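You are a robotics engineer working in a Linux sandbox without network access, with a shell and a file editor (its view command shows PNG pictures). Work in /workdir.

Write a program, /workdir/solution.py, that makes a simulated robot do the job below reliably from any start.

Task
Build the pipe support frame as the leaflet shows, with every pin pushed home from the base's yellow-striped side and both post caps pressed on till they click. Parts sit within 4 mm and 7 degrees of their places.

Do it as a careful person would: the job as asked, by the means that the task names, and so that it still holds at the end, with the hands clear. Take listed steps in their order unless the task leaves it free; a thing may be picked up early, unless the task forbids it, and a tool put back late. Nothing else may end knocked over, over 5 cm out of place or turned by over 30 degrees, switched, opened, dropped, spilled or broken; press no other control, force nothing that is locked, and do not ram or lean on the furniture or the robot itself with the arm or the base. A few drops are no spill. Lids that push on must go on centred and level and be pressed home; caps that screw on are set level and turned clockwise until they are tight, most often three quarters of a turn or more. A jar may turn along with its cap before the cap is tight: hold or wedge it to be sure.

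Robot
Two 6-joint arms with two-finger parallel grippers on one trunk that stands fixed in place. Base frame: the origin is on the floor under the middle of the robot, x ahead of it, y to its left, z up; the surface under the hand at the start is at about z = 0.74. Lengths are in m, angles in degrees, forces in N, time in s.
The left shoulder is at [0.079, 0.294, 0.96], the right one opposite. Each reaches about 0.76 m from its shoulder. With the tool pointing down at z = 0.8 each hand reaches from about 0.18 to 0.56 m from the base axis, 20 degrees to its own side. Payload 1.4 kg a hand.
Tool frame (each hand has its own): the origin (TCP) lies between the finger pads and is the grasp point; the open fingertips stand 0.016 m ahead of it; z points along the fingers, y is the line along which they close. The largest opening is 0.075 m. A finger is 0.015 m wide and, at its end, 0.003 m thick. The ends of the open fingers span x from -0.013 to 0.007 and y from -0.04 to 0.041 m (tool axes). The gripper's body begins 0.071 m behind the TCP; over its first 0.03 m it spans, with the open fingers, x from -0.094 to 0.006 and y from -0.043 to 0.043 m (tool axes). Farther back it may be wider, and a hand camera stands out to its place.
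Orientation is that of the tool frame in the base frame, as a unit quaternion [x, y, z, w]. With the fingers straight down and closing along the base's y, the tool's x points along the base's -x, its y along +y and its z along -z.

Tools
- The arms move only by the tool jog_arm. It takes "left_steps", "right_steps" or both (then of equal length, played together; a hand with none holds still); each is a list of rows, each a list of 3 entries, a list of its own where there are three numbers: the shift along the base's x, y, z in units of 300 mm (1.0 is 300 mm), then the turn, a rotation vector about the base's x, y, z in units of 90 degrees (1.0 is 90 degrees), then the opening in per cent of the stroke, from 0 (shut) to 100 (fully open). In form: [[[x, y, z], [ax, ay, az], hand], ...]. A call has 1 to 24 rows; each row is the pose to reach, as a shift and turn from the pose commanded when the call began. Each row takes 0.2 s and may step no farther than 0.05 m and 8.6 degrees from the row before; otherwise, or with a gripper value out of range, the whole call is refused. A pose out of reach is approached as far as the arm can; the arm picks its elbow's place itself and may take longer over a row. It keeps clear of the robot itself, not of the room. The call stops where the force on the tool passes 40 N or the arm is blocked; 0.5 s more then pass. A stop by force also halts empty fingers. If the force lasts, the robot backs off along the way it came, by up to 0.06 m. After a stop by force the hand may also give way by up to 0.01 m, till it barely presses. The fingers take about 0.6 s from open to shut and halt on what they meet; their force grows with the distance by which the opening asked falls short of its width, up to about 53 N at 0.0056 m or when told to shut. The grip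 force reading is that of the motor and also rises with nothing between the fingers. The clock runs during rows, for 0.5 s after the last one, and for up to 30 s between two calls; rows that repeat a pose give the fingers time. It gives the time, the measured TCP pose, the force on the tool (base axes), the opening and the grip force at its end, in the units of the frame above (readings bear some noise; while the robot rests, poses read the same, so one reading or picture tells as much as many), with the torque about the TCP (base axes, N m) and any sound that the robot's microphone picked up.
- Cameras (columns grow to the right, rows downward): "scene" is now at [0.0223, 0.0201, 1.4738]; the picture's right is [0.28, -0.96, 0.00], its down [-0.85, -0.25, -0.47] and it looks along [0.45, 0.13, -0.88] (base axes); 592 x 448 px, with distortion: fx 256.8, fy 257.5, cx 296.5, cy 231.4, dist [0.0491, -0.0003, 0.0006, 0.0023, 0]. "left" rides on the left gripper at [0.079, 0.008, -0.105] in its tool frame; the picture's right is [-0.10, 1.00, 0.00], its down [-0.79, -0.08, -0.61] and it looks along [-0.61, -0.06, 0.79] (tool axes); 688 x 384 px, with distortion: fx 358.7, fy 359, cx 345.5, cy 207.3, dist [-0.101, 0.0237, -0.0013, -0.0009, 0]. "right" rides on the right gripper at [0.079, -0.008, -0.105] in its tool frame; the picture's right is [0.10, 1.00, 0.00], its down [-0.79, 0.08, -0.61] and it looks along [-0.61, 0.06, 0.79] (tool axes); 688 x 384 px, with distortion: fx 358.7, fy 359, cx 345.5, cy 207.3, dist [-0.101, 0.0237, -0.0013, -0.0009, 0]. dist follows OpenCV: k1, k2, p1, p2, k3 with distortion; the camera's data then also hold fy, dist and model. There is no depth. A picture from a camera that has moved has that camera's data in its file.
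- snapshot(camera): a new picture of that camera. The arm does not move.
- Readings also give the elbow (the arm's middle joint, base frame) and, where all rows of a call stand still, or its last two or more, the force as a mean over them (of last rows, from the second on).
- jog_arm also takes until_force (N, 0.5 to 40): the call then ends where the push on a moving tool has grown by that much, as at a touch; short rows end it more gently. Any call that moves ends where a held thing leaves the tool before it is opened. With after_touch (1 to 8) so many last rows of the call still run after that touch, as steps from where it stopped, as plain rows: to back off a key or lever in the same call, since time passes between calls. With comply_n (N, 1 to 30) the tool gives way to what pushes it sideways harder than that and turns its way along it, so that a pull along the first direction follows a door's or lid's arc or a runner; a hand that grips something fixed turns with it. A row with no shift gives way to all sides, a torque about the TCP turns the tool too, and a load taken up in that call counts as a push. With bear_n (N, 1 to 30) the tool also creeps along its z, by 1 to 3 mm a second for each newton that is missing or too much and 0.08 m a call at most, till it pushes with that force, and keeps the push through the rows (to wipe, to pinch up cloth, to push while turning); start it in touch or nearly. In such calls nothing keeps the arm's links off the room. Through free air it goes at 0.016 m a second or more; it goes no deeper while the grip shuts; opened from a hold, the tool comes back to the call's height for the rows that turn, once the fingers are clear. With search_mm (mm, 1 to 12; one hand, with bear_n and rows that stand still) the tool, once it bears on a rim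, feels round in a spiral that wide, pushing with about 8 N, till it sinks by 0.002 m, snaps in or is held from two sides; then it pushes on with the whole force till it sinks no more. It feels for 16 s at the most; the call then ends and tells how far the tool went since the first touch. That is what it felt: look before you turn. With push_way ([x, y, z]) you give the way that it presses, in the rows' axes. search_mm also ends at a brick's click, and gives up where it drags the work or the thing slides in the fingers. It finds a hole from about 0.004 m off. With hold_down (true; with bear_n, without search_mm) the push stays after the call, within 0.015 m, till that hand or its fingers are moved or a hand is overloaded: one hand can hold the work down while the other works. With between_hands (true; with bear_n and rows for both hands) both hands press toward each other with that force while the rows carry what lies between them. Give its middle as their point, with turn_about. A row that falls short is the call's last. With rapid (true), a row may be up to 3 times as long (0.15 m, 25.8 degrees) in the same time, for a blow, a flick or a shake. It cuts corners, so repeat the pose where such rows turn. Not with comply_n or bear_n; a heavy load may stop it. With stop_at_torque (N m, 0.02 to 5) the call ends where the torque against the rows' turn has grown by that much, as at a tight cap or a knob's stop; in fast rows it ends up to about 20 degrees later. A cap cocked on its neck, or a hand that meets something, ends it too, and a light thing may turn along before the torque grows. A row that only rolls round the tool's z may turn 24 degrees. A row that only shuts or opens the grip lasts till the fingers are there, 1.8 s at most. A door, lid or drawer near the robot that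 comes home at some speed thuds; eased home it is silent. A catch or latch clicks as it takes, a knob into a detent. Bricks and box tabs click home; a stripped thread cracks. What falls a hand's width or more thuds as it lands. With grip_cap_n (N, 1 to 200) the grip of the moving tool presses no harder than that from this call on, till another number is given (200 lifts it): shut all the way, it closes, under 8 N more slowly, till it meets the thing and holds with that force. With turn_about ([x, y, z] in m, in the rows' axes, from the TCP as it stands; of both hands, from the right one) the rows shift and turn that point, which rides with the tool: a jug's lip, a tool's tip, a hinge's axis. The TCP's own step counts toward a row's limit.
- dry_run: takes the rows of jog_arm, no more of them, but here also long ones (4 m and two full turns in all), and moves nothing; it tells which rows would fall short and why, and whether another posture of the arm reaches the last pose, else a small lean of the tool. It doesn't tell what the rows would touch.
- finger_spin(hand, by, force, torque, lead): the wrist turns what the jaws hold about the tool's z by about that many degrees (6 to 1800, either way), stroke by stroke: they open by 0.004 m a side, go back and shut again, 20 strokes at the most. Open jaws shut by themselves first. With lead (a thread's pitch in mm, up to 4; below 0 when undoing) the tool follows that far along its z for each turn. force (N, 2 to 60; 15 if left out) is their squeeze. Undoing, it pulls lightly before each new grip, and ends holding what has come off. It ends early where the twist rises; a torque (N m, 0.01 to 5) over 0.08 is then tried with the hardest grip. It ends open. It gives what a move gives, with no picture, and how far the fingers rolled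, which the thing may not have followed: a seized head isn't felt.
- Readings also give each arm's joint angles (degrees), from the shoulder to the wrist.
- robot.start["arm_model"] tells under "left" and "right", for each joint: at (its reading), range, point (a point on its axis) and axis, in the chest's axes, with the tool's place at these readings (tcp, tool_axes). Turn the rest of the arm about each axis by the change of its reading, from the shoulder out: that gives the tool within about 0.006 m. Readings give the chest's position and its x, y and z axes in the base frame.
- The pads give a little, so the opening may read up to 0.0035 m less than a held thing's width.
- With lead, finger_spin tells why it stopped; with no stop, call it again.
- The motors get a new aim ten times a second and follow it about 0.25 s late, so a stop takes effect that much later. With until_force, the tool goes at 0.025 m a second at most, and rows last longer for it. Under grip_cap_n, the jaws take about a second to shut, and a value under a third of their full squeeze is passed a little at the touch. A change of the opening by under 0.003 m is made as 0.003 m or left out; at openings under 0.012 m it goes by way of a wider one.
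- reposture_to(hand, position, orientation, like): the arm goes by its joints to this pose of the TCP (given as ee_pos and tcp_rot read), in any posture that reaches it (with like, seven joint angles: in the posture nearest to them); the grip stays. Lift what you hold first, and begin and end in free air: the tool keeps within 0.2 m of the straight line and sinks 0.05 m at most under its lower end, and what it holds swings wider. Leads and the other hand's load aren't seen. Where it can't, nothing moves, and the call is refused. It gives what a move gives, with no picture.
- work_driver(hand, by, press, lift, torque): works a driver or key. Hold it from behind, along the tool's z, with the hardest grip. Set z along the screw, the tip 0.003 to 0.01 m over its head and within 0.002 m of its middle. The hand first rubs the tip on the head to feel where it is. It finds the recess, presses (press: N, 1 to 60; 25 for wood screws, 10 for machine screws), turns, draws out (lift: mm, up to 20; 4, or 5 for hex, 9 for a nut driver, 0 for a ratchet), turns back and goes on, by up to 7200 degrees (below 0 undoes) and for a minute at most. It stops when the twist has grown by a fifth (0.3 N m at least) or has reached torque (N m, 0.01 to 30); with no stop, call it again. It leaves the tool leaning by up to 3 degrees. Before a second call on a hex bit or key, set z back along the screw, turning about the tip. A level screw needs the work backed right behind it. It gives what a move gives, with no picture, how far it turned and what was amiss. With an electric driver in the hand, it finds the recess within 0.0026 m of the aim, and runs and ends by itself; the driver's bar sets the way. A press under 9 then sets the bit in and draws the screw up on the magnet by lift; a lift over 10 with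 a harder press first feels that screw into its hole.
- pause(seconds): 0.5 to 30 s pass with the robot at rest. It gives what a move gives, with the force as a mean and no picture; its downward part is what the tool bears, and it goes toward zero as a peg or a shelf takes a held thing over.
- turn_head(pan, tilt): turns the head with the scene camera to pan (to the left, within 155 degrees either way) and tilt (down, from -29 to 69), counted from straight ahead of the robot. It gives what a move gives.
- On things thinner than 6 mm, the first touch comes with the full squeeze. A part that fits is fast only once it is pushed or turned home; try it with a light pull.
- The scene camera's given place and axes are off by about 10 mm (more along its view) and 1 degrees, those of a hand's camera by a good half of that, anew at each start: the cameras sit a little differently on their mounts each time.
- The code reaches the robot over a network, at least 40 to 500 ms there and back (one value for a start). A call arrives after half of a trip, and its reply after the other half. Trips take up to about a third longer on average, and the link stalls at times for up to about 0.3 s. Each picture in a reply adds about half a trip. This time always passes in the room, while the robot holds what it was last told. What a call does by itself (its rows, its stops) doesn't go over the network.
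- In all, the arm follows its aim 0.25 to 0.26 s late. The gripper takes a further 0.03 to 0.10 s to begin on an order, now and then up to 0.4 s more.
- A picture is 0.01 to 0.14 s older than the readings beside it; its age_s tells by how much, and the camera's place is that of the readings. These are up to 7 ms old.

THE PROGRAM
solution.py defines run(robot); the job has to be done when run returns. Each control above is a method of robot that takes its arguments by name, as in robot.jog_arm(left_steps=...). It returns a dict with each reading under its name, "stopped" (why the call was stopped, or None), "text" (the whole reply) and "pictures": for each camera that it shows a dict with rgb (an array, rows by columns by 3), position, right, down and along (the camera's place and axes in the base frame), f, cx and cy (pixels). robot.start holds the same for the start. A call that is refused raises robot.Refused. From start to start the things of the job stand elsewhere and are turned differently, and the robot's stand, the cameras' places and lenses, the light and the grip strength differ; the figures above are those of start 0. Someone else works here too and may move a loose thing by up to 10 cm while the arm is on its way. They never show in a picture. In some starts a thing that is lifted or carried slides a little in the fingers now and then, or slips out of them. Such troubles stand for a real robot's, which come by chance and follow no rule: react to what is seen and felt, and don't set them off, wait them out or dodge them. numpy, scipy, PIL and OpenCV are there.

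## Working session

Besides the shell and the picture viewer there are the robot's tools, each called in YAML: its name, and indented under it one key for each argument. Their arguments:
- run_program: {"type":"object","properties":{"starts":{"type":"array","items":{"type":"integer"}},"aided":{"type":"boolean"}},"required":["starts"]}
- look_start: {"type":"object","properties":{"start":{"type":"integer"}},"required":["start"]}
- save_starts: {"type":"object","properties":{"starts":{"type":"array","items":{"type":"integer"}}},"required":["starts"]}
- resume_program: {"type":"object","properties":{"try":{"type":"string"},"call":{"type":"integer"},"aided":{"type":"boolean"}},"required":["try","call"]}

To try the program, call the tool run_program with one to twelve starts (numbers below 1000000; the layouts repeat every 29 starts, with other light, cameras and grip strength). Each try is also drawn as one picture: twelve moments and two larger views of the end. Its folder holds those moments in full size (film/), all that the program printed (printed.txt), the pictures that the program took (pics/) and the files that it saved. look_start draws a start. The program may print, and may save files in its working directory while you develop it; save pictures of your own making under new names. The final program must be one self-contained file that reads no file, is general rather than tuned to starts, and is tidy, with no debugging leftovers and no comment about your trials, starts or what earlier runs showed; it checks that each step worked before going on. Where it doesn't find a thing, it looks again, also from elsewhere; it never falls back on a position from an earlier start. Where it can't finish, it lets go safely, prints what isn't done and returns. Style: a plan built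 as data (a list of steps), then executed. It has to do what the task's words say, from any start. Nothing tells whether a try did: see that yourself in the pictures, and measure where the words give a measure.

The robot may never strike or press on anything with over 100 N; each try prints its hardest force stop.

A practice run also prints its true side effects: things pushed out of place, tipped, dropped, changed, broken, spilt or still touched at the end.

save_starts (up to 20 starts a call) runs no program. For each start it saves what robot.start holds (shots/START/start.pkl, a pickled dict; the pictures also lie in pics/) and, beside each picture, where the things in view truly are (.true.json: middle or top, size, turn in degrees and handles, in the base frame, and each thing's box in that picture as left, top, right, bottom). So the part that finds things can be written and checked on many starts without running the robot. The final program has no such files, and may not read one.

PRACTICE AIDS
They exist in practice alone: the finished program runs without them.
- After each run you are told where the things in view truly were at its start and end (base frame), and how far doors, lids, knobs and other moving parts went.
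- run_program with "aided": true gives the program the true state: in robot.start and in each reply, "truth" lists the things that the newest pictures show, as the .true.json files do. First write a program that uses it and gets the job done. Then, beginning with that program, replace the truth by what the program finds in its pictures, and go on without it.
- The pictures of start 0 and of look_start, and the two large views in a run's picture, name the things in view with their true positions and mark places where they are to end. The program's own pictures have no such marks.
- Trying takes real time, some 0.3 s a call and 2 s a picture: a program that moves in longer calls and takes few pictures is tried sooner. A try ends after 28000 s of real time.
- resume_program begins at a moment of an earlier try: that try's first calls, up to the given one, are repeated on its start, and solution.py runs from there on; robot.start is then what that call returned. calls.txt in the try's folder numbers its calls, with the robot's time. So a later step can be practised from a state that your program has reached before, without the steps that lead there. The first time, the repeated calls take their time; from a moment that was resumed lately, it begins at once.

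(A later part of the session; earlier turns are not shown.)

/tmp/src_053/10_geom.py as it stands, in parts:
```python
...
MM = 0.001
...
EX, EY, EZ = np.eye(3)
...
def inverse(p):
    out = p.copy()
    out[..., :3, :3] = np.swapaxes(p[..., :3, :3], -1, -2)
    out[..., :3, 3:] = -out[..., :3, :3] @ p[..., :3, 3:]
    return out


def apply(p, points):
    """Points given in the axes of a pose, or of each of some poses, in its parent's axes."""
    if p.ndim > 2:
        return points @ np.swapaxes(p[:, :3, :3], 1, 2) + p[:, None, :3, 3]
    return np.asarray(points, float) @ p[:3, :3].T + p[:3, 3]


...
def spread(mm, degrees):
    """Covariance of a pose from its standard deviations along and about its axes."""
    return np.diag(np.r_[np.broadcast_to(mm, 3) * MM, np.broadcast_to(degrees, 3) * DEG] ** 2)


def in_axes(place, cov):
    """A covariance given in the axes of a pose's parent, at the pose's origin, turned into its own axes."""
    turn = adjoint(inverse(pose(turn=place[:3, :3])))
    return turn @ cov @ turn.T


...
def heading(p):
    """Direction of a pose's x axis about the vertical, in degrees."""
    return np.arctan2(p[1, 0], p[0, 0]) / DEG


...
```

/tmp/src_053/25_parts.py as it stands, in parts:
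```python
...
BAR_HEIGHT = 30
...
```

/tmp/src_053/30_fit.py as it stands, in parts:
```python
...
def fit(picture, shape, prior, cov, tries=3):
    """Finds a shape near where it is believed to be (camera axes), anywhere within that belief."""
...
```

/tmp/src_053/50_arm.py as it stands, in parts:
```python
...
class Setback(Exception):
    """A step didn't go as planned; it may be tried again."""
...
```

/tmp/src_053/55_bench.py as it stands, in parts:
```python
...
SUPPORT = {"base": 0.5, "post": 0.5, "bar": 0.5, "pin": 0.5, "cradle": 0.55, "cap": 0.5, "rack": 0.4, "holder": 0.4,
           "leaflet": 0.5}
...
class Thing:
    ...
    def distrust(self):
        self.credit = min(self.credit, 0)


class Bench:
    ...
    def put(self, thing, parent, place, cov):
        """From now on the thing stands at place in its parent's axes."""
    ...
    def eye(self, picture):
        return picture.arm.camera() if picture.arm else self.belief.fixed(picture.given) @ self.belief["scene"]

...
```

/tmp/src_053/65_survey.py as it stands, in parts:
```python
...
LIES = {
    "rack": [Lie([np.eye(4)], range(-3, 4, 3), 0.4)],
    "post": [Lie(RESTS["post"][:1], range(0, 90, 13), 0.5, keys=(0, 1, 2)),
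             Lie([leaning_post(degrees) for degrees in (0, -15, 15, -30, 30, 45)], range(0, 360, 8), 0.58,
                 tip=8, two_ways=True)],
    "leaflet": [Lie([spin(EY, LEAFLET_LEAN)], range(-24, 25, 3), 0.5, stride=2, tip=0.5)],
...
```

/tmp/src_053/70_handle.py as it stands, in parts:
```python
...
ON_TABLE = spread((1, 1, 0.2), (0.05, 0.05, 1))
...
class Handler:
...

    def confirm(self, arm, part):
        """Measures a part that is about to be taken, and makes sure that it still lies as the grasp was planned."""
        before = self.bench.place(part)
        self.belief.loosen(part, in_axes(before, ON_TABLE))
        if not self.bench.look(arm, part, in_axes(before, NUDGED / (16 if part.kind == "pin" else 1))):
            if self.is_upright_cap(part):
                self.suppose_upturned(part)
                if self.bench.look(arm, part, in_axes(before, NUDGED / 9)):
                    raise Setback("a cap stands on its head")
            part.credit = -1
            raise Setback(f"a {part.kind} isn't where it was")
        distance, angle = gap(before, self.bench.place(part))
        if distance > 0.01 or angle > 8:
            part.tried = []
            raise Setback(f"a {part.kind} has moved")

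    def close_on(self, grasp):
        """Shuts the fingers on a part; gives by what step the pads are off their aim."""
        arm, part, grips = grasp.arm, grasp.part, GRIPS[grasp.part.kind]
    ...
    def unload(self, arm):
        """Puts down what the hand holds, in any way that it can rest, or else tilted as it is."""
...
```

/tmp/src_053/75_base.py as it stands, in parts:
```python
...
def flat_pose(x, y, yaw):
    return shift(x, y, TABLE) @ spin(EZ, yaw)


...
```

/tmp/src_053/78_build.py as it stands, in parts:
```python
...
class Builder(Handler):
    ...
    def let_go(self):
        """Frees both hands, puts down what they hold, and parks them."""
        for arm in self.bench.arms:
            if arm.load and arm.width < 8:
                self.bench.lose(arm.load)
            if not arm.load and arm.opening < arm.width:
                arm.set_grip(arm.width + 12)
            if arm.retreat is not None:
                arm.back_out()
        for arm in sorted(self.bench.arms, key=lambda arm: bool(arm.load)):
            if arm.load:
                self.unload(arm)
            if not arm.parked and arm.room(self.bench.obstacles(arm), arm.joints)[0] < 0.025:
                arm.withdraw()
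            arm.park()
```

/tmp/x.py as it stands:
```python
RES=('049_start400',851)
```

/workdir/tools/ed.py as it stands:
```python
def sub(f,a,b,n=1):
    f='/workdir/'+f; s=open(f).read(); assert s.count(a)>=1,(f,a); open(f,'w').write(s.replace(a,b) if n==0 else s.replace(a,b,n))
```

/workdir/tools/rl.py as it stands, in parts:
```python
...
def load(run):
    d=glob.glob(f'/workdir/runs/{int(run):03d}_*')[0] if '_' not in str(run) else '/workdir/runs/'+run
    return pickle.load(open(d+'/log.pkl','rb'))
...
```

```bash
cd /workdir && cat src/30_fit.py src/62_find.py; sed -n 1,80p src/60_grips.py
```

```text
# ---------------------------------------------------------------- fitting shapes to pictures

class Picture:
    """A camera's picture, with the lens model and the solids that stand in the way."""

    def __init__(self, data, arm=None):
        self.arm = arm
        self.rgb = np.ascontiguousarray(data["rgb"])
        self.smooth = cv2.GaussianBlur(self.rgb.astype(np.float32), (0, 0), 0.6)
        self.size = np.array(self.rgb.shape[1::-1])
        self.focal = np.array([data["f"], data.get("fy", data["f"])])
        self.centre = np.array([data["cx"], data["cy"]]) - 0.5
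        self.dist = np.array(data.get("dist", np.zeros(5)), float)
        axes = np.column_stack([data["right"], data["down"], data["along"]])
        self.given = pose(data["position"], Rotation.from_matrix(axes).as_matrix())
        self.blockers = []

    def project(self, points):
        depth = np.maximum(points[..., 2], 1e-3)
        x, y = points[..., 0] / depth, points[..., 1] / depth
        k1, k2, p1, p2, k3 = self.dist
        r2 = np.minimum(x * x + y * y, 4.0)
        radial = 1 + r2 * (k1 + r2 * (k2 + r2 * k3))
        return np.stack([x * radial + 2 * p1 * x * y + p2 * (r2 + 2 * x * x),
                         y * radial + 2 * p2 * x * y + p1 * (r2 + 2 * y * y)], axis=-1) * self.focal + self.centre

    def rays(self, pixels):
        matrix = np.array([[self.focal[0], 0, self.centre[0]], [0, self.focal[1], self.centre[1]], [0, 0, 1]])
        flat = cv2.undistortPoints(np.asarray(pixels, float).reshape(-1, 1, 2), matrix, self.dist)[:, 0]
        return np.column_stack([flat, np.ones(len(flat))])

    def shows(self, points, border=4):
        """Which points (camera axes) lie in the picture with nothing known in front of them."""
        pixels = self.project(points)
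        keep = (points[:, 2] > 0.02) & (pixels > border).all(1) & (pixels < self.size - 1 - border).all(1)
        for place, solids, margin in self.blockers:
            back = inverse(place)
            local = apply(back, points)
            for solid in solids:
                keep[keep] = ~solid.hides(back[:3, 3], local[keep], margin)
        return keep

    def sample(self, pixels, image=None):
        image = self.smooth if image is None else image
        pixels = pixels.astype(np.float32)
        return cv2.remap(image, pixels[..., 0], pixels[..., 1], cv2.INTER_LINEAR, borderMode=cv2.BORDER_REPLICATE)


class Outline:
    """The edges of a shape as they would show in a picture with the shape at `place` (camera axes)."""

    def __init__(self, picture, shape, place):
        at, tangent, out, cue, trust, edge = shape.seen_from(inverse(place)[:3, 3])
        keep = picture.shows(apply(place, at))
        self.share = keep.mean() if len(keep) else 0.0
        self.picture, self.place = picture, place
        self.at, self.cue, self.trust, self.edge = at[keep], cue[keep], trust[keep], edge[keep]
        self.pixels = self.pixels_at(place)
        along = unit(picture.project(apply(place, self.at + 1e-4 * tangent[keep])) - self.pixels)
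        self.normal = along[:, ::-1] * [1, -1]
        outward = picture.project(apply(place, self.at + 1e-4 * out[keep])) - self.pixels
        self.normal *= np.where((outward * self.normal).sum(1) < 0, -1, 1)[:, None]
        self.flaw = 0.25 ** 2 + (0.15 * MM * picture.focal[0] / apply(place, self.at)[:, 2]) ** 2
        self.weight = self.trust / (0.5 ** 2 + self.flaw * np.bincount(self.edge)[self.edge] / 2)

    def pixels_at(self, place):
        return self.picture.project(apply(place, self.at))

    def offsets(self, place):
        """How far each point moves along its normal, in pixels, if the shape stands at place."""
        return ((self.pixels_at(place) - self.pixels) * self.normal).sum(1)

    def jacobian(self):
        return np.column_stack([self.offsets(nudge(self.place, 1e-5 * e)) for e in np.eye(6)]) / 1e-5

    def profiles(self, reach):
        """Edge strength (about 1 for a plain edge) along each point's normal, every half pixel."""
        steps = np.arange(-reach - 0.5, reach + 1, 0.5)
        line = self.pixels[:, None] + steps[None, :, None] * self.normal[:, None]
        along = self.normal[:, None, ::-1] * [1, -1]
        before, middle, after = (self.picture.sample(line + k * along) for k in (-1.5, 0, 1.5))
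        colour = (before + middle + after) / 3
        inward = colour[:, :-2] - colour[:, 2:]
        cued = np.maximum((inward * CUES[self.cue][:, None]).sum(2), 0)
        slope = np.where(self.cue[:, None] == ANY, np.linalg.norm(inward, axis=2), cued)
        askew = np.linalg.norm(after - before, axis=2)[:, 1:-1] / 3
        straight = slope ** 2 / (slope ** 2 + 2 * askew ** 2 + 1e-6)
        scale = 3.0 + 0.05 * colour[:, 1:-1].mean(2)
        return steps[1:-1], slope, slope * straight / scale

    def candidates(self, reach, count=4):
        """The strongest edges across each point: their offsets in pixels and their merits in 0..1."""
        steps, slope, strength = self.profiles(reach)
        low, mid, high = slope[:, :-2], slope[:, 1:-1], slope[:, 2:]
        peaks = np.where((mid >= low) & (mid > high), strength[:, 1:-1], 0)
        where = steps[1:-1] + 0.25 * (high - low) / np.maximum(2 * mid - low - high, 1e-6)
        best = np.argsort(-peaks, axis=1)[:, :count]
        peaks = np.take_along_axis(peaks, best, 1)
        merit = peaks ** 2 / (peaks ** 2 + 0.6 ** 2) * (peaks / (peaks[:, :1] + 1e-6)) ** 0.25
        return np.where(peaks > 0, np.take_along_axis(where, best, 1), 1e3), merit


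@dataclass
class Fit:
    """A fitted pose, what the picture says about it (info, pull), and the share of its edges that show.

    Its freedom is the log of the number of unlike poses among which it was sought.
    """
    place: np.ndarray
    info: np.ndarray = field(default_factory=lambda: np.zeros((6, 6)))
    pull: np.ndarray = field(default_factory=lambda: np.zeros(6))
    support: float = 0.0
    points: int = 0
    surprise: float = 0.0
    freedom: float = 0.0

    @property
    def worth(self):
        return self.support - 0.004 * self.surprise


def settle(picture, shape, start, prior, cov, reaches=(6, 3, 2.5)):
    """Draws a shape's edges onto the picture's, from `start`, against a prior belief (prior, cov).

    Blur and glare make outlines swell or shrink, so a seventh unknown stands for that.
    """
    place = start
    for reach in reaches:
        outline = Outline(picture, shape, place)
        if len(outline.at) < 8:
            return Fit(start)
        found, merit = outline.candidates(reach)
        jacobian = np.column_stack([outline.jacobian(), outline.trust == 1])
        stiffness = np.linalg.inv(block_diag(cov, outline.flaw.mean()))
        back, step = np.r_[step_between(place, prior), 0], np.zeros(7)
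        leeway = np.minimum((jacobian[:, :6] @ cov * jacobian[:, :6]).sum(1, keepdims=True), reach ** 2 / 4 - 1)
        for part in (1, 0.5, 0.25, 0.1, 0, 0):
            match = merit * np.exp(-0.5 * (found - (jacobian @ step)[:, None]) ** 2 / (0.8 ** 2 + part * leeway))
            share = match / (match.sum(1, keepdims=True) + 0.15)
            info = (jacobian.T * (outline.weight * share.sum(1))) @ jacobian
            pull = jacobian.T @ (outline.weight * (share * np.where(share > 0, found, 0)).sum(1))
            step = np.linalg.solve(info + stiffness, pull + stiffness @ back)
        place = nudge(place, step[:6])
    hits = (merit * np.exp(-0.5 * (found - (jacobian @ step)[:, None]) ** 2)).max(1)
    off = step_between(prior, place)
    swell = info[:6, 6] / (info[6, 6] + stiffness[6, 6])
    info, pull = info[:6, :6] - np.outer(swell, info[6, :6]), pull[:6] - swell * pull[6]
    return Fit(place, info, pull - info @ step[:6], np.average(hits, weights=outline.trust), len(hits),
               off @ stiffness[:6, :6] @ off)


def fit(picture, shape, prior, cov, tries=3):
    """Finds a shape near where it is believed to be (camera axes), anywhere within that belief."""
    outline = Outline(picture, shape, prior)
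    if len(outline.at) < 8:
        return Fit(prior)
    root = np.linalg.cholesky(cov)
    moves = outline.jacobian() @ root
    _, sizes, ways = np.linalg.svd(moves / np.sqrt(len(moves)), full_matrices=False)
    if sizes[0] < 1.2:
        return settle(picture, shape, prior, prior, cov)
    reach = int(np.clip(3.5 * np.linalg.norm(moves, axis=1).max(), 6, 70))
    steps, _, strength = outline.profiles(reach)
    merit = (strength ** 2 / (strength ** 2 + 1.0)).astype(np.float32)
    rng = np.random.default_rng(0)
    draws = np.vstack([np.zeros(6), rng.normal(size=(2500, 6)) * 1.3 * np.minimum(sizes / 2, 1)]) @ ways
    rows = np.arange(len(moves))
    for blur in np.geomspace(max(sizes[0] / 3, 1.0), 1.0, 4):
        soft = cv2.GaussianBlur(cv2.dilate(merit, np.ones((1, 2 * int(blur) + 1))), (0, 1), 2 * blur)
        index = np.clip(np.rint((draws @ moves.T - steps[0]) * 2).astype(int), 0, len(steps) - 1)
        score = soft[rows, index] @ outline.trust / outline.trust.sum() - 0.003 * (draws ** 2).sum(1)
        kept = []
        for i in np.argsort(-score)[:400]:
            if all(np.linalg.norm(ways @ (draws[i] - other) * sizes) > 1.5 * blur for other in kept):
                kept.append(draws[i])
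                if len(kept) == 10:
                    break
        jitter = rng.normal(size=(120, 6)) * np.minimum(0.7 * blur / sizes, 0.6) @ ways
        draws = (np.array(kept)[:, None] + np.vstack([np.zeros(6), jitter])).reshape(-1, 6)
    fits = [settle(picture, shape, nudge(prior, root @ draw), prior, cov) for draw in kept[:tries]]
    return replace(max(fits, key=lambda found: found.worth), freedom=np.log(np.maximum(sizes, 1)).sum())


# ---------------------------------------------------------------- finding things by their colours

WOOD, GREY, RED, NEAR_RED, BLUE, AMBER, DARK, BRIGHT_LINE = range(8)
NOWHERE = np.zeros(3)
SLATE = np.array([-0.04, 0, 0.03])
WEARERS = {RED: ("pin", "post"), NEAR_RED: ("pin", "post"), BLUE: ("cradle",),
           BRIGHT_LINE: ("pin", "post", "bar", "holder", "leaflet")}


def ramp(values, low, high):
    return np.clip(2 * (values - low) / (high - low) - 1, -1, 1)


def lattice(x, y, z):
    return list(itertools.product(x, y, z))


def colour_cast(picture):
    """A camera's tint, as logs by channel, going by the open grey fingers or by the robot's slate stand."""
    if picture.arm:
        camera, points, tint = MOUNTS[picture.arm.name], lattice((-25, -15, -5), (-45, 45), range(-45, -15, 3)), 0
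    else:
        camera, points, tint = picture.given, lattice(range(60, 140, 10), range(-150, 151, 15), [860]), SLATE
    logs = np.log(picture.sample(picture.project(apply(inverse(camera), np.array(points) * MM))[None])[0] + 8)
    return np.median(logs - logs[:, 1:2], axis=0) - tint


def colour_maps(picture, cast, blur):
    """How much each pixel is of each colour, from -1 to 1, going by the colour of the table top."""
    red, green, blue = np.moveaxis(np.log(picture.smooth + 8) - cast.astype(np.float32), 2, 0)
    tan = (red - blue > 0.3) & (np.abs(red - green - 0.27) < 0.23) & (green > 3.9)
    if tan.mean() < 0.03:
        return np.zeros((8, *red.shape), np.float32)
    warm = (red - blue) / np.median((red - blue)[tan])
    pink, bright = red - green - warm * np.median((red - green)[tan]), green - np.median(green[tan])
    reds = ramp(cv2.GaussianBlur(pink, (0, 0), 0.6), 0.03, 0.12)
    small, large = (np.ones((2 * int(size * blur) + 1,) * 2) for size in (1, 7))
    maps = (np.minimum(ramp(warm, 0.4, 0.75), -reds),
            np.minimum(-ramp(warm, 0.35, 0.75), ramp(warm, -1.3, -0.6)),
            cv2.dilate(reds, small),
            cv2.dilate(reds, large),
            -ramp(warm, -1.1, -0.4),
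            np.minimum(ramp(warm, 0.95, 1.35), -reds),
            -ramp(bright, -0.8, 0.2),
            ramp(cv2.dilate(cv2.morphologyEx(bright, cv2.MORPH_TOPHAT, large), small), 0.08, 0.3))
    return np.array([cv2.GaussianBlur(layer, (0, 0), blur / 2) for layer in maps])


class Marks:
    """Points of a thing (mm) at which a colour shows, or with a weight below 0, doesn't.

    A point counts where both of its normals face the camera, with a cosine of `slant` at least.
    """

    def __init__(self, colour, weight, points, first=NOWHERE, second=NOWHERE, slant=0.15):
        self.colour, self.weight, self.points, self.slant = colour, weight, np.array(points, float) * MM, slant
        self.normals = [np.broadcast_to(normal, self.points.shape) for normal in (first, second)]


def halo(colour, weight, limits, margin, count=2):
    """Marks just outside a box's outline, from whichever side it is seen."""
    limits, rows = np.array(limits, float), []
    for a, b in itertools.permutations(range(3), 2):
        for up_a, up_b, share in itertools.product((0, 1), (0, 1), (np.arange(count) + 0.5) / count):
            first, second = np.eye(3)[a] * (2 * up_a - 1), np.eye(3)[b] * (2 * up_b - 1)
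            point = limits @ [1 - share, share]
            point[[a, b]] = limits[a, up_a], limits[b, up_b]
            rows.append((point + margin * (first + second), first, -second))
    return Marks(colour, weight, *map(np.array, zip(*rows)))


def post_rings():
    rows = [(apply(turn, (POST_HALF, dy, z + dz)), turn[:3, 0]) for turn in turns_about(EZ, 4) for z in RINGED_HOLES
            for dy, dz in ((-6.5, 0), (6.5, 0), (0, -6.5), (0, 6.5))]
    return Marks(RED, 3, *map(np.array, zip(*rows)), slant=0.4)


def post_top(half):
    return lattice((-half, 0, half), (-half, 0, half), [POST_LENGTH])


LETTERING = [Marks(BRIGHT_LINE, 0.7 * side, lattice(np.arange(-30, 31, 4), (-44 * side, -38 * side), [PLATE]))
             for side in (1, -1)]
# The turns that leave a thing looking much the same.
REVERSALS = {"base": spin(EZ, 180), "post": shift(z=sum(RINGED_HOLES) * MM) @ spin(EX, 180)}
MARKS = {
    "post": [Marks(NEAR_RED, 0.5, lattice([0], [0], RINGED_HOLES)),
             Marks(BRIGHT_LINE, 1, [point for point in post_top(14) if any(point[:2])], EZ, slant=0.8),
             Marks(DARK, 0.5, lattice((-4, 4), (-4, 4), [POST_LENGTH]), EZ, slant=0.8), post_rings(),
             Marks(RED, -1, lattice([0], [0], (15, 30, 100, 170, 180))),
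             Marks(GREY, 1, post_top(13.5)),
             Marks(DARK, 0.5, lattice((-10, 10), (-10, 10), [3])),
             halo(WOOD, 0.5, square(0, POST_HALF, 0, POST_LENGTH), 6)],
    "leaflet": [Marks(GREY, 1, lattice([0], (-195, 0, 195), (12, 70))),
                Marks(GREY, 1.5, lattice([0], np.arange(-200, 201, 50), (8, 40, 140, 270))),
                Marks(WOOD, 1, lattice([-12], np.arange(-200, 201, 40), [-5])),
                Marks(WOOD, 1, lattice([0], (-225, 225), (10, 35, 60)))],
    "base": [Marks(GREY, 1, lattice((-125, 0, 125), (-42, 42), [PLATE])),
             Marks(GREY, 1, lattice(np.linspace(-133, 133, 7), (-48, 0, 48), [PLATE])),
             halo(GREY, -2, ((-140, 140), (-55, 55), (0, PLATE)), 7, 4),
             Marks(DARK, 0.5, lattice((-POST_X, POST_X), (-8, 8), (30, 50))), *LETTERING],
    "bar": [Marks(GREY, 1, lattice((-70, -25, 25, 70), [0], [BAR_HEIGHT])),
            Marks(GREY, 1, lattice((-65, -35, -15, 15, 35, 65), (-9, 9), [BAR_HEIGHT])),
            Marks(GREY, 1, lattice((-118, -100, -82, 82, 100, 118), (-18, 18), [BAR_HEIGHT])
                  + lattice((-118, 118), [0], [BAR_HEIGHT])),
            halo(GREY, -2, ((-120, 120), (-17, 17), (0, BAR_HEIGHT)), 7, 4),
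            Marks(DARK, 0.5, lattice((-POST_X, POST_X), (-5, 5), [22]))],
    "rack": [Marks(RED, 3, lattice((-35, -25), (-52, 0, 52), [23])),
             Marks(RED, -1, lattice([-30], (-78, -26, 26, 78), [23])),
             Marks(GREY, 2, lattice((-10, 5, 30), (-52, 0, 52), [23])),
             Marks(WOOD, 1, lattice((0, 30), (-26, 26), [5]))],
    "holder": [Marks(AMBER, 2, lattice((-9, 9), (-9, 9), (15, 33))),
               Marks(DARK, 2, lattice((-9, 9), (-9, 9), (15, 33))),
               halo(DARK, -2, square(0, 21, 5, 36), 6), Marks(BRIGHT_LINE, 1, lattice((-28, 28), (-28, 28), [5.5]))],
    "cradle": [Marks(BLUE, 2, lattice((-15, 15), (-13, 13), (14, 22))),
               halo(BLUE, -1, ((-22, 22), (-19.5, 19.5), (0, 30)), 4)],
    "cap": [Marks(GREY, 2, lattice((-13, 13), (-13, 13), (12, 20))),
            halo(GREY, -2, square(0, 18, CAP_PLUG - 3, CAP_HEIGHT), 5),
            Marks(DARK, 1, lattice((-13, 13), (-13, 13), (10, 16)))],
    "pin": [Marks(RED, 2, lattice((-37, -23), (-3, 3), [0])),
            halo(RED, -1, ((-PIN_TIP, PIN_HEAD), (-8, 8), (-8, 8)), 6),
            Marks(GREY, 2, lattice(np.arange(-12, 37, 6), [0], [0])),
            Marks(BRIGHT_LINE, 1, lattice(np.arange(-12, 37, 6), [0], [0]))],
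}


class Sighting:
    """A picture as colours, with what is known to stand at each pixel and how far off."""

    def __init__(self, bench, picture, cast):
        self.bench, self.picture = bench, picture
        width, height = picture.size
        self.rays = picture.rays(np.mgrid[:height, :width][::-1].reshape(2, -1).T).reshape(height, width, 3)
        self.camera = self.depths = self.owners = None
        self.redraw()
        blur = max(0.7, 1.5 * MM * picture.focal[0] / (self.camera[2, 3] - TABLE + 0.05))
        self.maps, self.glare = colour_maps(picture, cast, blur), (1 + ramp(picture.smooth[..., 1], 232, 250)) / 2

    def redraw(self):
        bench, arm = self.bench, self.picture.arm
        self.camera = bench.eye(self.picture).mean
        self.depths, self.owners = np.full(self.rays.shape[:2], np.inf), np.full(self.rays.shape[:2], -1)
        screens = bench.screens(arm) + ([(arm.tool, hand_solids(round(arm.width)), MM)] if arm else [])
        for owner, (place, solids, margin) in enumerate(screens):
            local = inverse(place) @ self.camera
            for solid in solids if solids is not SHAPES["rack"].solids else ():
                corners = apply(inverse(local), solid.corners)
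                pixels = self.picture.project(corners)
                low, high = np.maximum([pixels.min(axis=0) - 12, pixels.max(axis=0) + 12], 0).astype(int)
                window = np.s_[low[1]:high[1], low[0]:high[0]] if corners[:, 2].min() > 0.02 else np.s_[:, :]
                rays = self.rays[window]
                if rays.size and corners[:, 2].max() > 0:
                    depths = 2 * solid.entry(local[:3, 3], apply(local, 2 * rays.reshape(-1, 3)), margin + 2 * MM)
                    depths = depths.reshape(rays.shape[:2])
                    self.owners[window][depths < self.depths[window]] = owner
                    self.depths[window] = np.minimum(self.depths[window], depths)

    def read(self, thing, marks, turn, spots):
        """For a thing turned so, at each spot: how some marks agree, the share that shows, and whether any could."""
        eye = (self.camera[:3, 3] - spots - turn[:3, 3]) @ turn[:3, :3]
        facing = np.all([unit(eye) @ normal.T >= marks.slant * normal.any(axis=1) for normal in marks.normals], axis=0)
        points = apply(inverse(self.camera) @ turn, marks.points) + (spots @ self.camera[:3, :3])[:, None]
        pixels = np.rint(self.picture.project(points)).astype(int)
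        inside = np.clip(pixels, 0, self.picture.size - 1)
        at = inside[..., 1], inside[..., 0]
        free = self.depths[at] > (points[..., 2] if marks.colour in WEARERS else 9)
        wearers = [i for i, other in enumerate(self.bench.things) if other.kind in WEARERS.get(marks.colour, ())]
        free &= ~np.isin(self.owners[at], wearers)
        if thing in self.bench.things:
            free |= self.owners[at] == self.bench.things.index(thing)
        shows = facing & free & (inside == pixels).all(axis=2) & (points[..., 2] > 0.02)
        agreement = self.maps[marks.colour][at] * np.sign(marks.weight)
        if marks.colour in (WOOD, GREY):
            agreement += self.glare[at] * np.maximum(0.4 - agreement, 0)
        shares = shows / np.maximum(facing.sum(axis=1, keepdims=True), 1)
        return (agreement * shares).sum(axis=1) * abs(marks.weight), shares.sum(axis=1), facing.any(axis=1)

    def rate(self, thing, place):
        """How well the colours that show agree with a thing at place (-1 to 1), and the share of it that shows."""
        scores, shares, live = np.hstack([self.read(thing, marks, place, NOWHERE[None]) for marks in MARKS[thing.kind]])
        weights = live * np.abs([marks.weight for marks in MARKS[thing.kind]])
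        return scores.sum() / max(shares @ weights, 1e-6), min(shares[0], shares @ weights / weights.sum())

    def lead(self, thing, place):
        """By how much (-2 to 2) the colours favour a thing at place over the same thing reversed."""
        if thing.kind == "base":
            return sum(self.read(thing, marks, place, NOWHERE[None])[0][0] for marks in LETTERING) / 0.7
        local = inverse(self.camera) @ place
        local = settle(self.picture, DRILLING, local, local, spread(20, (10, 10, 2))).place
        return self.footing(local) - self.footing(local @ REVERSALS["post"])

    def footing(self, local):
        """How plainly (-1 to 1) a post's metal goes on past its first hole as it does at the foot: 24 mm, not 20."""
        face = min((local @ turn for turn in turns_about(EZ, 4)), key=lambda face: face[:3, 0] @ face[:3, 3])
        heights = POST_HOLES[0] - np.array((16, 22, 27))
        points = apply(face, np.array(lattice([POST_HALF], (-8, -4, 0, 4, 8), heights)) * MM)
        shows = self.picture.shows(points).reshape(-1, 3).all(axis=1)
        pixels = self.picture.project(points).reshape(-1, 3, 2)
        metal, between, beyond = np.swapaxes(np.log(self.picture.sample(pixels) + 8), 0, 1)
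        plain = np.minimum(np.linalg.norm(pixels[:, 0] - pixels[:, 2], axis=1) / 8, 1) ** 2
        step = beyond - metal
        likeness = ((beyond + metal - 2 * between) * step).sum(axis=1) / ((step ** 2).sum(axis=1) + 0.1)
        return np.mean(shows * plain * np.clip(likeness, -1, 1))

    def likely_places(self, thing, lie, spots):
        """Unlike places whose colours suit a thing, the best first, among a lie's turns at some spots."""
        found, every = [], MARKS[thing.kind]
        seen = self.picture.project(apply(inverse(self.camera), spots))
        spots = spots[((seen > -30) & (seen < self.picture.size + 30)).all(axis=1)]
        for turn in lie.turns():
            keys = [self.read(thing, every[key], turn, spots)[0] / every[key].weight for key in lie.keys]
            live = spots[np.max(keys, axis=0) > 0.2]
            scores = sum(self.read(thing, marks, turn, live)[0] for marks in every)
            found += [(scores[i], turn, live[i]) for i in np.argsort(-scores)[:40]]
        places, total = [], sum(abs(marks.weight) for marks in every)
        for score, turn, spot in sorted(found, key=lambda entry: -entry[0])[:1500]:
            place = pose(spot) @ turn
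            unlike = (np.abs(apply(place - other, thing.shape.skin)).max() > 0.012 for other in places)
            if score > 0.15 * total and all(unlike):
                places.append(place)
                yield place


# ---------------------------------------------------------------- ways to hold the parts, and their places

PAD = np.array([-1, 0, 6]) * MM
FINGERTIP = np.array([1, 0, 16]) * MM
FINGER_END = np.array([(-4, 0, 16), (7, 0, 16)]) * MM
JAWS = {"y": np.eye(4), "-y": spin(EZ, 180), "x": spin(EZ, 90), "z": spin(EX, 90), "-z": spin(EX, -90)}


class Grips:
    """The ways to hold or push a kind of part: the tool's poses in its axes, its widths there (mm) and their costs.

    Each way comes from a spot (point in mm, axis along which the jaws close, width, cost) and a lean
    about that axis. The twins are the turns that leave the part looking the same.
    """

    def __init__(self, spots, leans, best_lean, twins, contact=PAD):
        ways = [(pose(np.array(point) * MM) @ JAWS[axis] @ tool_turn(0, lean) @ pose(-contact), width,
                 cost + min(((abs(lean) - best_lean) / 50) ** 2, 2))
                for point, axis, width, cost in spots for lean in leans]
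        self.holds, self.widths, self.costs = map(np.array, zip(*ways))
        self.twins, self.every = np.array(twins), np.ones(len(ways), bool)


def turns_about(axis, count):
    return [spin(axis, 360 * i / count) for i in range(count)]


# How far (degrees) the jaws may be off level, and turned off a part's faces, as they close on a part
# that is to be built in, carried aside, or only dragged.
LEVEL = np.array([(0, 0)])
CANTS = np.array([(0, 0), (-9, 0), (9, 0)])
AWKWARD = np.array([sign * np.array(off) for off in ((17, 0), (25, 0), (0, 12), (0, 24)) for sign in (-1, 1)])
ALL_ROUND = range(-170, 181, 10)
GRIPS = {
    "post": Grips([((0, 0, z), "y", 30, cost) for z, cost in ((168, 0), (148, 0), (117, 0.2), (85, 0.5))],
                  ALL_ROUND, 20, turns_about(EZ, 4)),
    "bar": Grips([*(((side * x, 0, 18), "y", 30, (x / 35) ** 2) for side in (-1, 1) for x in (15, 30, 40, 50, 58)),
                  *(((x, 11, 15), "-z", 30, 8 + (x / 35) ** 2) for x in (-35, 0, 35))],
                 (-40, -32, *range(-24, 25, 4), 32, 40), 0,
                 [turn @ flip for turn in turns_about(EZ, 2) for flip in (np.eye(4), shift(z=0.03) @ spin(EX, 180))]),
    "pin": Grips([((-33, 0, 5), "y", 18, 0), ((-36, 0, 5), "y", 18, 0.5), ((-34, 0, 7.5), "y", 18, 1),
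                  ((-30, 0, 7.5), "-y", 18, 1)],
                 (-30, -20, -10, 0, 10, *range(20, 51, 5)), 35, turns_about(EX, 36)),
    "cradle": Grips([((0, 0, 20), "y", 39, 0), ((0, 0, 27), "x", 44, 0.3),
                     ((12, 0, 5), "y", 39, 3), ((-12, 0, 20), "y", 39, 3), ((0, 0, 14), "x", 44, 3),
                     ((0, 15, 5), "x", 44, 4), ((0, -15, 5), "x", 44, 4),
                     *(((x, y, 15), axis, 30, 4) for x, y in ((17, 15), (-17, 15), (17, -15)) for axis in ("z", "-z"))],
                    ALL_ROUND, 10, turns_about(EZ, 2)),
    "cap": Grips([((0, 0, 18), "y", 36, 0), ((14, 0, 7), "y", 36, 3), ((9, 0, 24), "y", 36, 4),
                  ((0, 0, -3.5), "y", PLUG_WIDTH, 6),
                  *(((7, 0, CAP_HEIGHT / 2), axis, CAP_HEIGHT, 4) for axis in ("z", "-z"))],
                 ALL_ROUND, 10, turns_about(EZ, 4)),
}
PUSHES = {
    "post": Grips([((0, 0, POST_LENGTH), "y", 24, 0)], range(-20, 21, 10), 0, turns_about(EZ, 4), FINGERTIP),
    "bar": Grips([((x, 0, BAR_HEIGHT), "y", 12, abs(x) / 10) for x in (-30, -15, 15, 30)],
                 range(-30, 31, 10), 0, turns_about(EZ, 2), FINGERTIP),
    "pin": Grips([((-PIN_TIP - 2, 0, 0), "y", 0, 0)], range(30, 76, 5), 55, turns_about(EX, 36), FINGERTIP),
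    "cradle": Grips([((0, 0, 22), "y", 0, 0)], range(-30, 31, 10), 0, turns_about(EZ, 4), FINGERTIP),
    "cap": Grips([((0, 0, CAP_HEIGHT), "y", 0, 0)], range(-20, 21, 5), 0, turns_about(EZ, 24), FINGERTIP),
}
# How each kind can lie on the table; the first is the one from which it is built in.
RESTS = {
    "post": [np.eye(4), shift(-0.095, 0, 0.015) @ spin(EY, 90)],
    "bar": [np.eye(4), shift(0, 0.015, 0.02) @ spin(EX, 90)],
    "pin": [shift(z=0.0069) @ spin(EY, 5.6)],
    "cradle": [np.eye(4), shift(z=0.03) @ spin(EX, 180), shift(0, 0.015, 0.0195) @ spin(EX, 90),
               shift(0.015, 0, 0.022) @ spin(EY, -90)],
    "cap": [np.eye(4), shift(z=0.023) @ spin(EX, 180), shift(0.012, 0, 0.018) @ spin(EY, -90)],
}


@dataclass(eq=False)
class Slot:
    """A part's place in the base's axes. It slides in by `travel` (m) along `way`, led by the parts in `led_by`."""
    name: str
    kind: str
    place: np.ndarray
```

```bash
cd /workdir && sed -n 18,75p src/65_survey.py; cat src/75_base.py | sed -n 1,30p; cat tools/dv tools/n; ls runs | tail -30
```

```text
    rests: list
    yaws: range
    support: float      # the share of its edges that has to show
    stride: int = 1     # how coarsely to look
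    tip: float = 0.05   # how far it may tip, in degrees
    two_ways: bool = False
    keys: tuple = (0,)  # the marks of which one has to show
    tries: int = 6      # how many places are fitted
    edges: int = 40     # how many points of its edges have to be in view

    def turns(self):
        return [spin(EZ, yaw) @ rest for rest in self.rests for yaw in self.yaws]

    def doubt(self, mm):
        return spread((mm, mm, 0.3 + self.tip), (self.tip, self.tip, self.yaws.step))


@dataclass
class Find:
    worth: float
    lie: Lie
    place: np.ndarray
    found: Fit
    sure: bool


def leaning_post(degrees):
    height = POST_LENGTH / 2 * abs(np.sin(degrees * DEG)) + POST_HALF * np.cos(degrees * DEG)
    return shift(z=height * MM) @ spin(EY, 90 - degrees) @ shift(z=-POST_LENGTH / 2 * MM)


def leaning_pin(degrees):
    return shift(z=(PIN_TIP * abs(np.sin(degrees * DEG)) + (2 if degrees > 0 else 8)) * MM) @ spin(EY, degrees)


def heaped(rests, yaw_step, support, edges, stride=1):
    """The ways to lie wholly or partly on something low, such as the base's plate, as a part may after a fall."""
    return [Lie([shift(z=PLATE * MM) @ rest], range(0, 360, yaw_step), support, stride, tip=8, tries=10, edges=edges)
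            for rest in rests]


LIES = {
    "rack": [Lie([np.eye(4)], range(-3, 4, 3), 0.4)],
    "post": [Lie(RESTS["post"][:1], range(0, 90, 13), 0.5, keys=(0, 1, 2)),
             Lie([leaning_post(degrees) for degrees in (0, -15, 15, -30, 30, 45)], range(0, 360, 8), 0.58,
                 tip=8, two_ways=True)],
    "leaflet": [Lie([spin(EY, LEAFLET_LEAN)], range(-24, 25, 3), 0.5, stride=2, tip=0.5)],
    "base": [Lie([np.eye(4)], range(0, 360, 5), 0.55, stride=2, two_ways=True)],
    "bar": [Lie(RESTS["bar"][:1], range(0, 180, 4), 0.62), Lie(RESTS["bar"][1:], range(0, 180, 4), 0.66)],
    "holder": [Lie([np.eye(4)], range(-3, 4, 3), 0.4)],
    "cradle": [Lie(RESTS["cradle"][:1], range(0, 180, 15), 0.55),
               *(Lie([rest], range(0, 360, 15), 0.6, tries=18) for rest in RESTS["cradle"][1:])],
    "cap": [Lie(RESTS["cap"][:1], range(0, 90, 15), 0.65), Lie(RESTS["cap"][1:2], range(0, 90, 15), 0.65),
            Lie(RESTS["cap"][2:], range(0, 360, 15), 0.75, tip=5)],
    "pin": [Lie([RESTS["pin"][0], *map(leaning_pin, (-15, -30, 20))], range(0, 360, 10), 0.55, tip=6)],
}
HEAPED = {"bar": heaped([spin(EY, 6) @ rest for rest in RESTS["bar"]], 6, 0.66, 250, stride=2),
          "cradle": heaped(RESTS["cradle"], 15, 0.68, 90),


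# ---------------------------------------------------------------- sliding the base into a good place

SOCKET_HOLDS = [(side, shift(side * POST_X * MM, 0, 0.046) @ tool_turn(turn, lean) @ pose(-PAD),
                 ((lean - 10) / 40) ** 2)
                for side in (-1, 1) for turn in (0, 90, 180, 270) for lean in (-10, 10, 30, 45)]
SOCKET_OPENING = 2 * SOCKET_HALF + 20
FOOTPRINT = np.array([((-140, 140), (-55, 55), (0, 200))]) * MM
WORK_AREA = np.array([((-170, 170), (-120, 100), (0, 200))]) * MM


def flat_pose(x, y, yaw):
    return shift(x, y, TABLE) @ spin(EZ, yaw)


def flat_line(*corners):
    """Poses on the table through some corners (x, y, yaw), close together."""
    legs = [np.linspace(a, b, 2 + int(np.linalg.norm((b - a) / [0.012, 0.012, 6])))[1:]
            for a, b in zip(np.array(corners), np.array(corners[1:]))]
    return np.array([flat_pose(*point) for point in np.vstack([corners[:1], *legs])])


def beads_of(arm, joints):
    """Balls that cover an arm and its hand at each posture: their middles and their radii."""
    frames = arm.frames(joints)
    hand = [(6, np.array(lattice((-70, -15), (-22, 22), [-65]) + [(-15, 0, -15)]) * MM, 0.036)]
    parts = [(joint, points[::2], radius) for joint, points, radius in arm.limbs] + hand
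    middles = [apply(frames[:, joint], points) for joint, points, _ in parts]
    return np.hstack(middles), np.hstack([[radius] * len(points) for _, points, radius in parts])
#!/bin/bash
cd /workdir; tools/build.sh tools/tail.py tools/svlog.py tools/svrep.py "$@"; tools/py -c "compile(open('solution.py').read(),'s','exec')"
#!/bin/bash
# tools/n RUNDIR from to [all]
if [ -z "$4" ]; then grep -v "   fit " /workdir/runs/$1/notes.txt; else cat /workdir/runs/$1/notes.txt; fi | awk -F'[][]' -v a=$2 -v b=$3 '($2>=a && $2<=b)' | cut -c1-170
052_start416
052_start417
052_start418
052_start419
052_start420
052_start421
053_start418
053_start421
053_start422
053_start423
053_start424
053_start425
053_start426
053_start427
053_start428
053_start429
053_start430
053_start431
054_start432
054_start433
054_start434
054_start435
054_start436
054_start437
054_start438
054_start439
054_start440
054_start441
054_start442
054_start443
```

```bash
cd /workdir && cat > /tmp/ed1.py <<'EOF'
import sys
sys.path.insert(0,'tools')
from ed import sub
sub('src/70_handle.py','''    def confirm(self, arm, part):
''','''    def check_side(self, arm, bar):
        """Makes sure that a bar lies on its side as believed, since an upright one looks much the same."""
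        picture, place = self.bench.lenses[arm.name], self.bench.place(bar)
        upright = flat_pose(*apply(place, BAR_HEIGHT / 2 * MM * EZ)[:2], heading(place))
        back = inverse(self.bench.eye(picture).mean)
        fits = (fit(picture, bar.shape, back @ pose_, in_axes(pose_, ROLLED)) for pose_ in (place, upright))
        for_side, for_upright = ((found.worth - SUPPORT["bar"]) * found.points for found in fits)
        if for_upright > for_side + 9:
            self.bench.put(bar, None, upright, in_axes(upright, 9 * ON_TABLE))
            bar.lie, bar.tried = LIES["bar"][0], []
            raise Setback("a bar stands upright after all")

    def confirm(self, arm, part):
'''.replace('pose_','rest'))
sub('src/70_handle.py','''            raise Setback(f"a {part.kind} has moved")
''','''            raise Setback(f"a {part.kind} has moved")
        if part.kind == "bar" and abs(before[2, 2]) < 0.7:
            self.check_side(arm, part)
''')
sub('src/70_handle.py','''LIFTS = ''','''ROLLED = spread((4, 4, 2), (0.5, 0.5, 1))
LIFTS = ''')
sub('src/78_build.py','''            if arm.load:
                self.unload(arm)
''','''            if arm.load:
                arm.load.distrust()
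                self.unload(arm)
''')
EOF
tools/py /tmp/ed1.py && tools/py tools/lint.py; tools/dv; grep -n "def heading" -A4 src/10_geom.py; tools/n 054_start438 555 600
```

```text
once []
119:def heading(p):
120-    """Direction of a pose's x axis about the vertical, in degrees."""
121-    return np.arctan2(p[1, 0], p[0, 0]) / DEG
122-
123-
[557] travel right [0.438, -0.282, 0.897]
[560]   inspect -> pin at 65 mm in the right post [0.5 0.3 2.8]
[560] mount ======== lower crossbar
[560] take right bar cost 4.3 hold 96 [15.  0. 18.] lean 12 twin 0 cant 2 way 0
[561] travel right [0.213, -0.318, 0.812]
[568] PRINT fit the lower crossbar: a bar isn't where it was
[569] travel right [0.16, -0.5, 1.0]
[573]   search 573 bar new none [0.836, 0.284, 0.74] y92 t0 n415 sup 0.28 sur 9 col 0.41 sh 1.00 no | [0.832, 0.292, 0.74] y88 t0 n452 sup 0.28 sur 19 col 0.48 sh 1.00 no
[573] peer_at bar [0.204, -0.32, 0.741]
[574] travel right [0.203, -0.387, 0.953]
[576]   search 576 bar old none [0.2, -0.4, 0.752] y84 t6 n160 sup 0.83 sur 9 col 1.00 sh 0.50 no | [0.2, -0.416, 0.752] y84 t6 n168 sup 0.81 sur 6 col 1.00 sh 0.50 no
[576]   review bar [0.205, -0.32, 0.741] -1 -> -2 [0.15 0.78]
[576]   search 576 bar new none [0.441, -0.438, 0.772] y90 t90 n153 sup 0.36 sur 17 col 0.50 sh 0.21 no | [0.456, -0.376, 0.752] y-66 t6 n260 sup 0.21 sur 4 col 0.44 sh 0
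[576] peer_at bar [0.205, -0.32, 0.741]
[576] travel right [0.198, -0.335, 0.964]
[579]   search 579 bar old FOUND c1 [0.208, -0.408, 0.752] y-90 t6 n229 sup 0.79 sur 2 col 1.00 sh 0.78 no | [0.177, -0.414, 0.76] y96 t90 n173 sup 0.75 sur 39 col 0.83 s
[579] mount ======== lower crossbar
[579] take right bar cost 9.5 hold 209 [35. 11. 15.] lean 90 twin 3 cant 0 way 0
[580] travel right [0.207, -0.457, 0.825]
[590]   pinch right 29.8
[593] set_down bar [0.215, -0.28, 0.76]
[593] travel right [0.23, -0.246, 0.798]
[598]   MOVED bar [ 2.7 -8.3  0.4 -1.4 -0.2  5.1]
```

```bash
cd /workdir && ls runs/054_start438 | head -20; echo "RES=('054_start438',568)" > /tmp/x.py; tools/dv tools/res.py /tmp/x.py; cat tools/res.py
```

```text
calls.txt
film
film.png
log.pkl
notes.txt
pics
printed.txt
solution.py
state_1223.pkl
state_1530.pkl
state_1869.pkl
state_2173.pkl
state_2501.pkl
state_2831.pkl
state_568.pkl
state_905.pkl

# ---- resume from a dumped state: RES=(run, n) set in a file after this one
class _U(pickle.Unpickler):
    def persistent_load(s,i):
        if i.startswith('S:'): return SHAPES[i[2:]]
        if i.startswith('C:'): return globals()[i[2:]]
        return (lambda p:np.ones(p.shape[:-1],bool)) if i=='lambda' else None
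def revive(robot):
    builder,_=_U(open(f'/workdir/runs/{RES[0]}/state_{RES[1]}.pkl','rb')).load()
    bench=builder.bench; bench.robot=robot; BENCH.append(bench); BUILDER.append(builder)
    builder.tight=getattr(builder,'tight',False)
    for t in bench.things: t.lie=getattr(t,'lie',None)
    import json
    sv=Surveyor(bench)
    for c,arm in (('scene',None),('left',bench.arms[0]),('right',bench.arms[1])):
        d=__import__('glob').glob(f'/workdir/runs/*_{RES[0].split("_")[1]}/pics/000_{c}.json'); d=sorted(d)[0][:-5]
        sv.casts[arm]=colour_cast(Picture(dict(json.load(open(d+'.json')),rgb=cv2.imread(d+'.png')[...,::-1]),arm))
    return builder,sv
def go_on(robot):
    builder,sv=revive(robot); plan=make_plan(builder,sv); setbacks=(Setback,robot.Refused)
    first=next((5+i for i,s in enumerate(builder.slots) if not s.part),5+len(builder.slots))
    builder.let_go(); sv.look_round()
    for index,step in enumerate(plan[first:RES[2] if len(RES)>2 else None],first):
        if not attempt(step,setbacks):
            attempt(plan[-1],setbacks); print('Not done: '+step.name); return
    print('The frame is built.')
_run=go_on
```

resume_program:
  try: "054_start438"
  call: 568

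```text
start 438: the program ran to its end; ended at 1908 s after 617 calls; force stops 0; side effects: none; picture: runs/055_start438/film.png
truly, at the start (base frame, m): frame base middle [0.396, -0.061, 0.768], turned -177.0 degrees; frame post middle [0.406, 0.112, 0.835], turned -54.0 degrees; frame pin middle [0.338, 0.282, 0.763], turned -90.0 degrees; frame pin middle [0.338, 0.23, 0.763], turned -90.0 degrees; frame pin middle [0.338, 0.178, 0.763], turned -90.0 degrees; frame crossbar middle [0.213, 0.237, 0.755], turned -104.0 degrees; pipe cradle middle [0.56, 0.385, 0.755], turned 43.0 degrees; frame post middle [0.497, -0.392, 0.835], turned -138.0 degrees; frame pin middle [0.338, -0.318, 0.763], turned -90.0 degrees; frame pin middle [0.338, -0.37, 0.763], turned -90.0 degrees; frame pin middle [0.338, -0.422, 0.763], turned -90.0 degrees; frame crossbar middle [0.212, -0.317, 0.755], turned -90.0 degrees; pipe cradle middle [0.632, -0.382, 0.755], turned 155.0 degrees; post cap middle [0.599, 0.209, 0.751], turned 120.0 degrees; post cap middle [0.514, -0.163, 0.751], turned 118.0 degrees; leaflet middle [0.674, -0.085, 0.873], turned -95.0 degrees
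truly, at the end (base frame, m): frame base middle [0.455, -0.104, 0.768], turned -82.0 degrees; frame post middle [0.441, -0.004, 0.847], turned -172.0 degrees; frame pin middle [0.434, -0.006, 0.886], turned -81.0 degrees; frame pin middle [0.429, -0.006, 0.782], turned -92.0 degrees; frame pin middle [0.433, -0.005, 0.816], turned -82.0 degrees; frame crossbar middle [0.455, -0.103, 0.906], turned 98.0 degrees; pipe cradle middle [0.456, -0.103, 0.924], turned -81.0 degrees; frame post middle [0.468, -0.203, 0.847], turned -82.0 degrees; frame pin middle [0.46, -0.203, 0.886], turned -84.0 degrees; frame pin middle [0.459, -0.203, 0.816], turned -84.0 degrees; frame pin middle [0.455, -0.204, 0.781], turned -74.0 degrees; frame crossbar middle [0.455, -0.104, 0.836], turned -82.0 degrees; pipe cradle middle [0.456, -0.104, 0.854], turned 97.0 degrees; post cap middle [0.468, -0.203, 0.945], turned 98.0 degrees; post cap middle [0.441, -0.004, 0.945], turned 98.0 degrees; lock bolt middle [0.262, 0.494, 0.772], turned -90.0 degrees
[136] cradle on the lower crossbar: something keeps the fingers off a cradle
[617] The frame is built.
cpu 67 calls 617
```

```bash
cd /workdir && cat runs/055_start438/printed.txt | head; tools/n 055_start438 0 150 | head -90
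```

```text
[136] cradle on the lower crossbar: something keeps the fingers off a cradle
[617] The frame is built.
cpu 67 calls 617
[1] travel right [0.16, -0.5, 1.0]
[5]   search 5 bar new none [0.828, 0.296, 0.74] y88 t0 n452 sup 0.26 sur 12 col 0.49 sh 1.00 no | [0.832, 0.284, 0.74] y92 t0 n393 sup 0.28 sur 9 col 0.40 sh 0.96 no
[5] peer_at bar [0.204, -0.32, 0.741]
[6] travel right [0.203, -0.387, 0.953]
[8]   search 8 bar old none [0.208, -0.416, 0.752] y90 t6 n161 sup 0.81 sur 2 col 1.00 sh 0.50 no | [0.2, -0.408, 0.752] y84 t6 n161 sup 0.81 sur 5 col 1.00 sh 0.50 no
[8]   review bar [0.205, -0.32, 0.741] -1 -> -2 [0.15 0.78]
[8]   search 8 bar new none [0.531, -0.343, 0.772] y-162 t90 n106 sup 0.45 sur 28 col 0.95 sh 0.00 no | [0.255, -0.29, 0.772] y-90 t90 n260 sup 0.18 sur 1 col 0.06 sh 0.8
[8] peer_at bar [0.205, -0.32, 0.741]
[8] travel right [0.198, -0.335, 0.964]
[11]   search 11 bar old FOUND c1 [0.208, -0.4, 0.752] y-90 t6 n286 sup 0.83 sur 5 col 0.93 sh 0.84 ok | [0.212, -0.412, 0.74] y80 t0 n247 sup 0.81 sur 10 col 1.00 sh 0.8
[11] mount ======== lower crossbar
[11] take right bar cost 2.6 hold 126 [40.  0. 18.] lean 4 twin 2 cant 0 way 0
[12] travel right [0.208, -0.453, 0.815]
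[22]   pinch right 29.9
[25] set_down bar [0.33, -0.5, 0.74]
[25] travel right [0.369, -0.5, 0.784]
[35]   probe -> short -0.6 side [-0.2  0.5  0. ]
[39] take right bar cost 1.9 hold 38 [-40.   0.  18.] lean 16 twin 0 cant 0 way 0
[39] travel right [0.305, -0.499, 0.812]
[50]   pinch right 29.9
[53] travel right [0.444, -0.07, 0.976]
[60]   doubts_at_mouth -> [0.65 0.69]
[87]   probe -> short 2.0 side [ 0.7 -0.2  0. ]
[90] travel right [0.397, -0.105, 0.92]
[93]   inspect -> lower crossbar [-0.5  0.3  1.7]
[93] mount ======== cradle on the lower crossbar
[93] take right cradle cost 0.8 hold 19 [ 0.  0. 20.] lean 20 twin 0 cant 0 way 0
[93] travel right [0.607, -0.377, 0.812]
[108]   pinch right 38.6
[111] set_down cradle [0.59, -0.42, 0.74]
[111] travel right [0.585, -0.415, 0.783]
[120]   probe -> short -0.9 side [-0.4 -1.2  0. ]
[124] take right cradle cost 3.5 hold 55 [ 0.  0. 27.] lean 20 twin 0 cant 0 way 0
[124] travel right [0.577, -0.434, 0.819]
[136] PRINT fit the cradle on the lower crossbar: something keeps the fingers off a cradle
[137] travel right [0.16, -0.5, 1.0]
[140] peer_at cap [0.549, -0.339, 0.74]
[141] travel right [0.438, -0.305, 0.925]
[143]   search 143 cradle old FOUND c1 [0.592, -0.424, 0.74] y120 t0 n160 sup 0.82 sur 3 col 1.00 sh 0.94 ok | [0.588, -0.416, 0.74] y135 t0 n154 sup 0.82 sur 4 col 1.00 
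[143]   search 143 cap old FOUND c1 [0.548, -0.34, 0.74] y60 t0 n146 sup 0.81 sur 1 col 0.55 sh 1.00 ok | [0.836, -0.344, 0.77] y0 t90 n118 sup 0.60 sur 5 col 0.89 sh 0.8
[143] mount ======== cradle on the lower crossbar
[143] take right cradle cost 3.5 hold 55 [ 0.  0. 27.] lean 20 twin 1 cant 0 way 0
[143] travel right [0.577, -0.435, 0.819]
```

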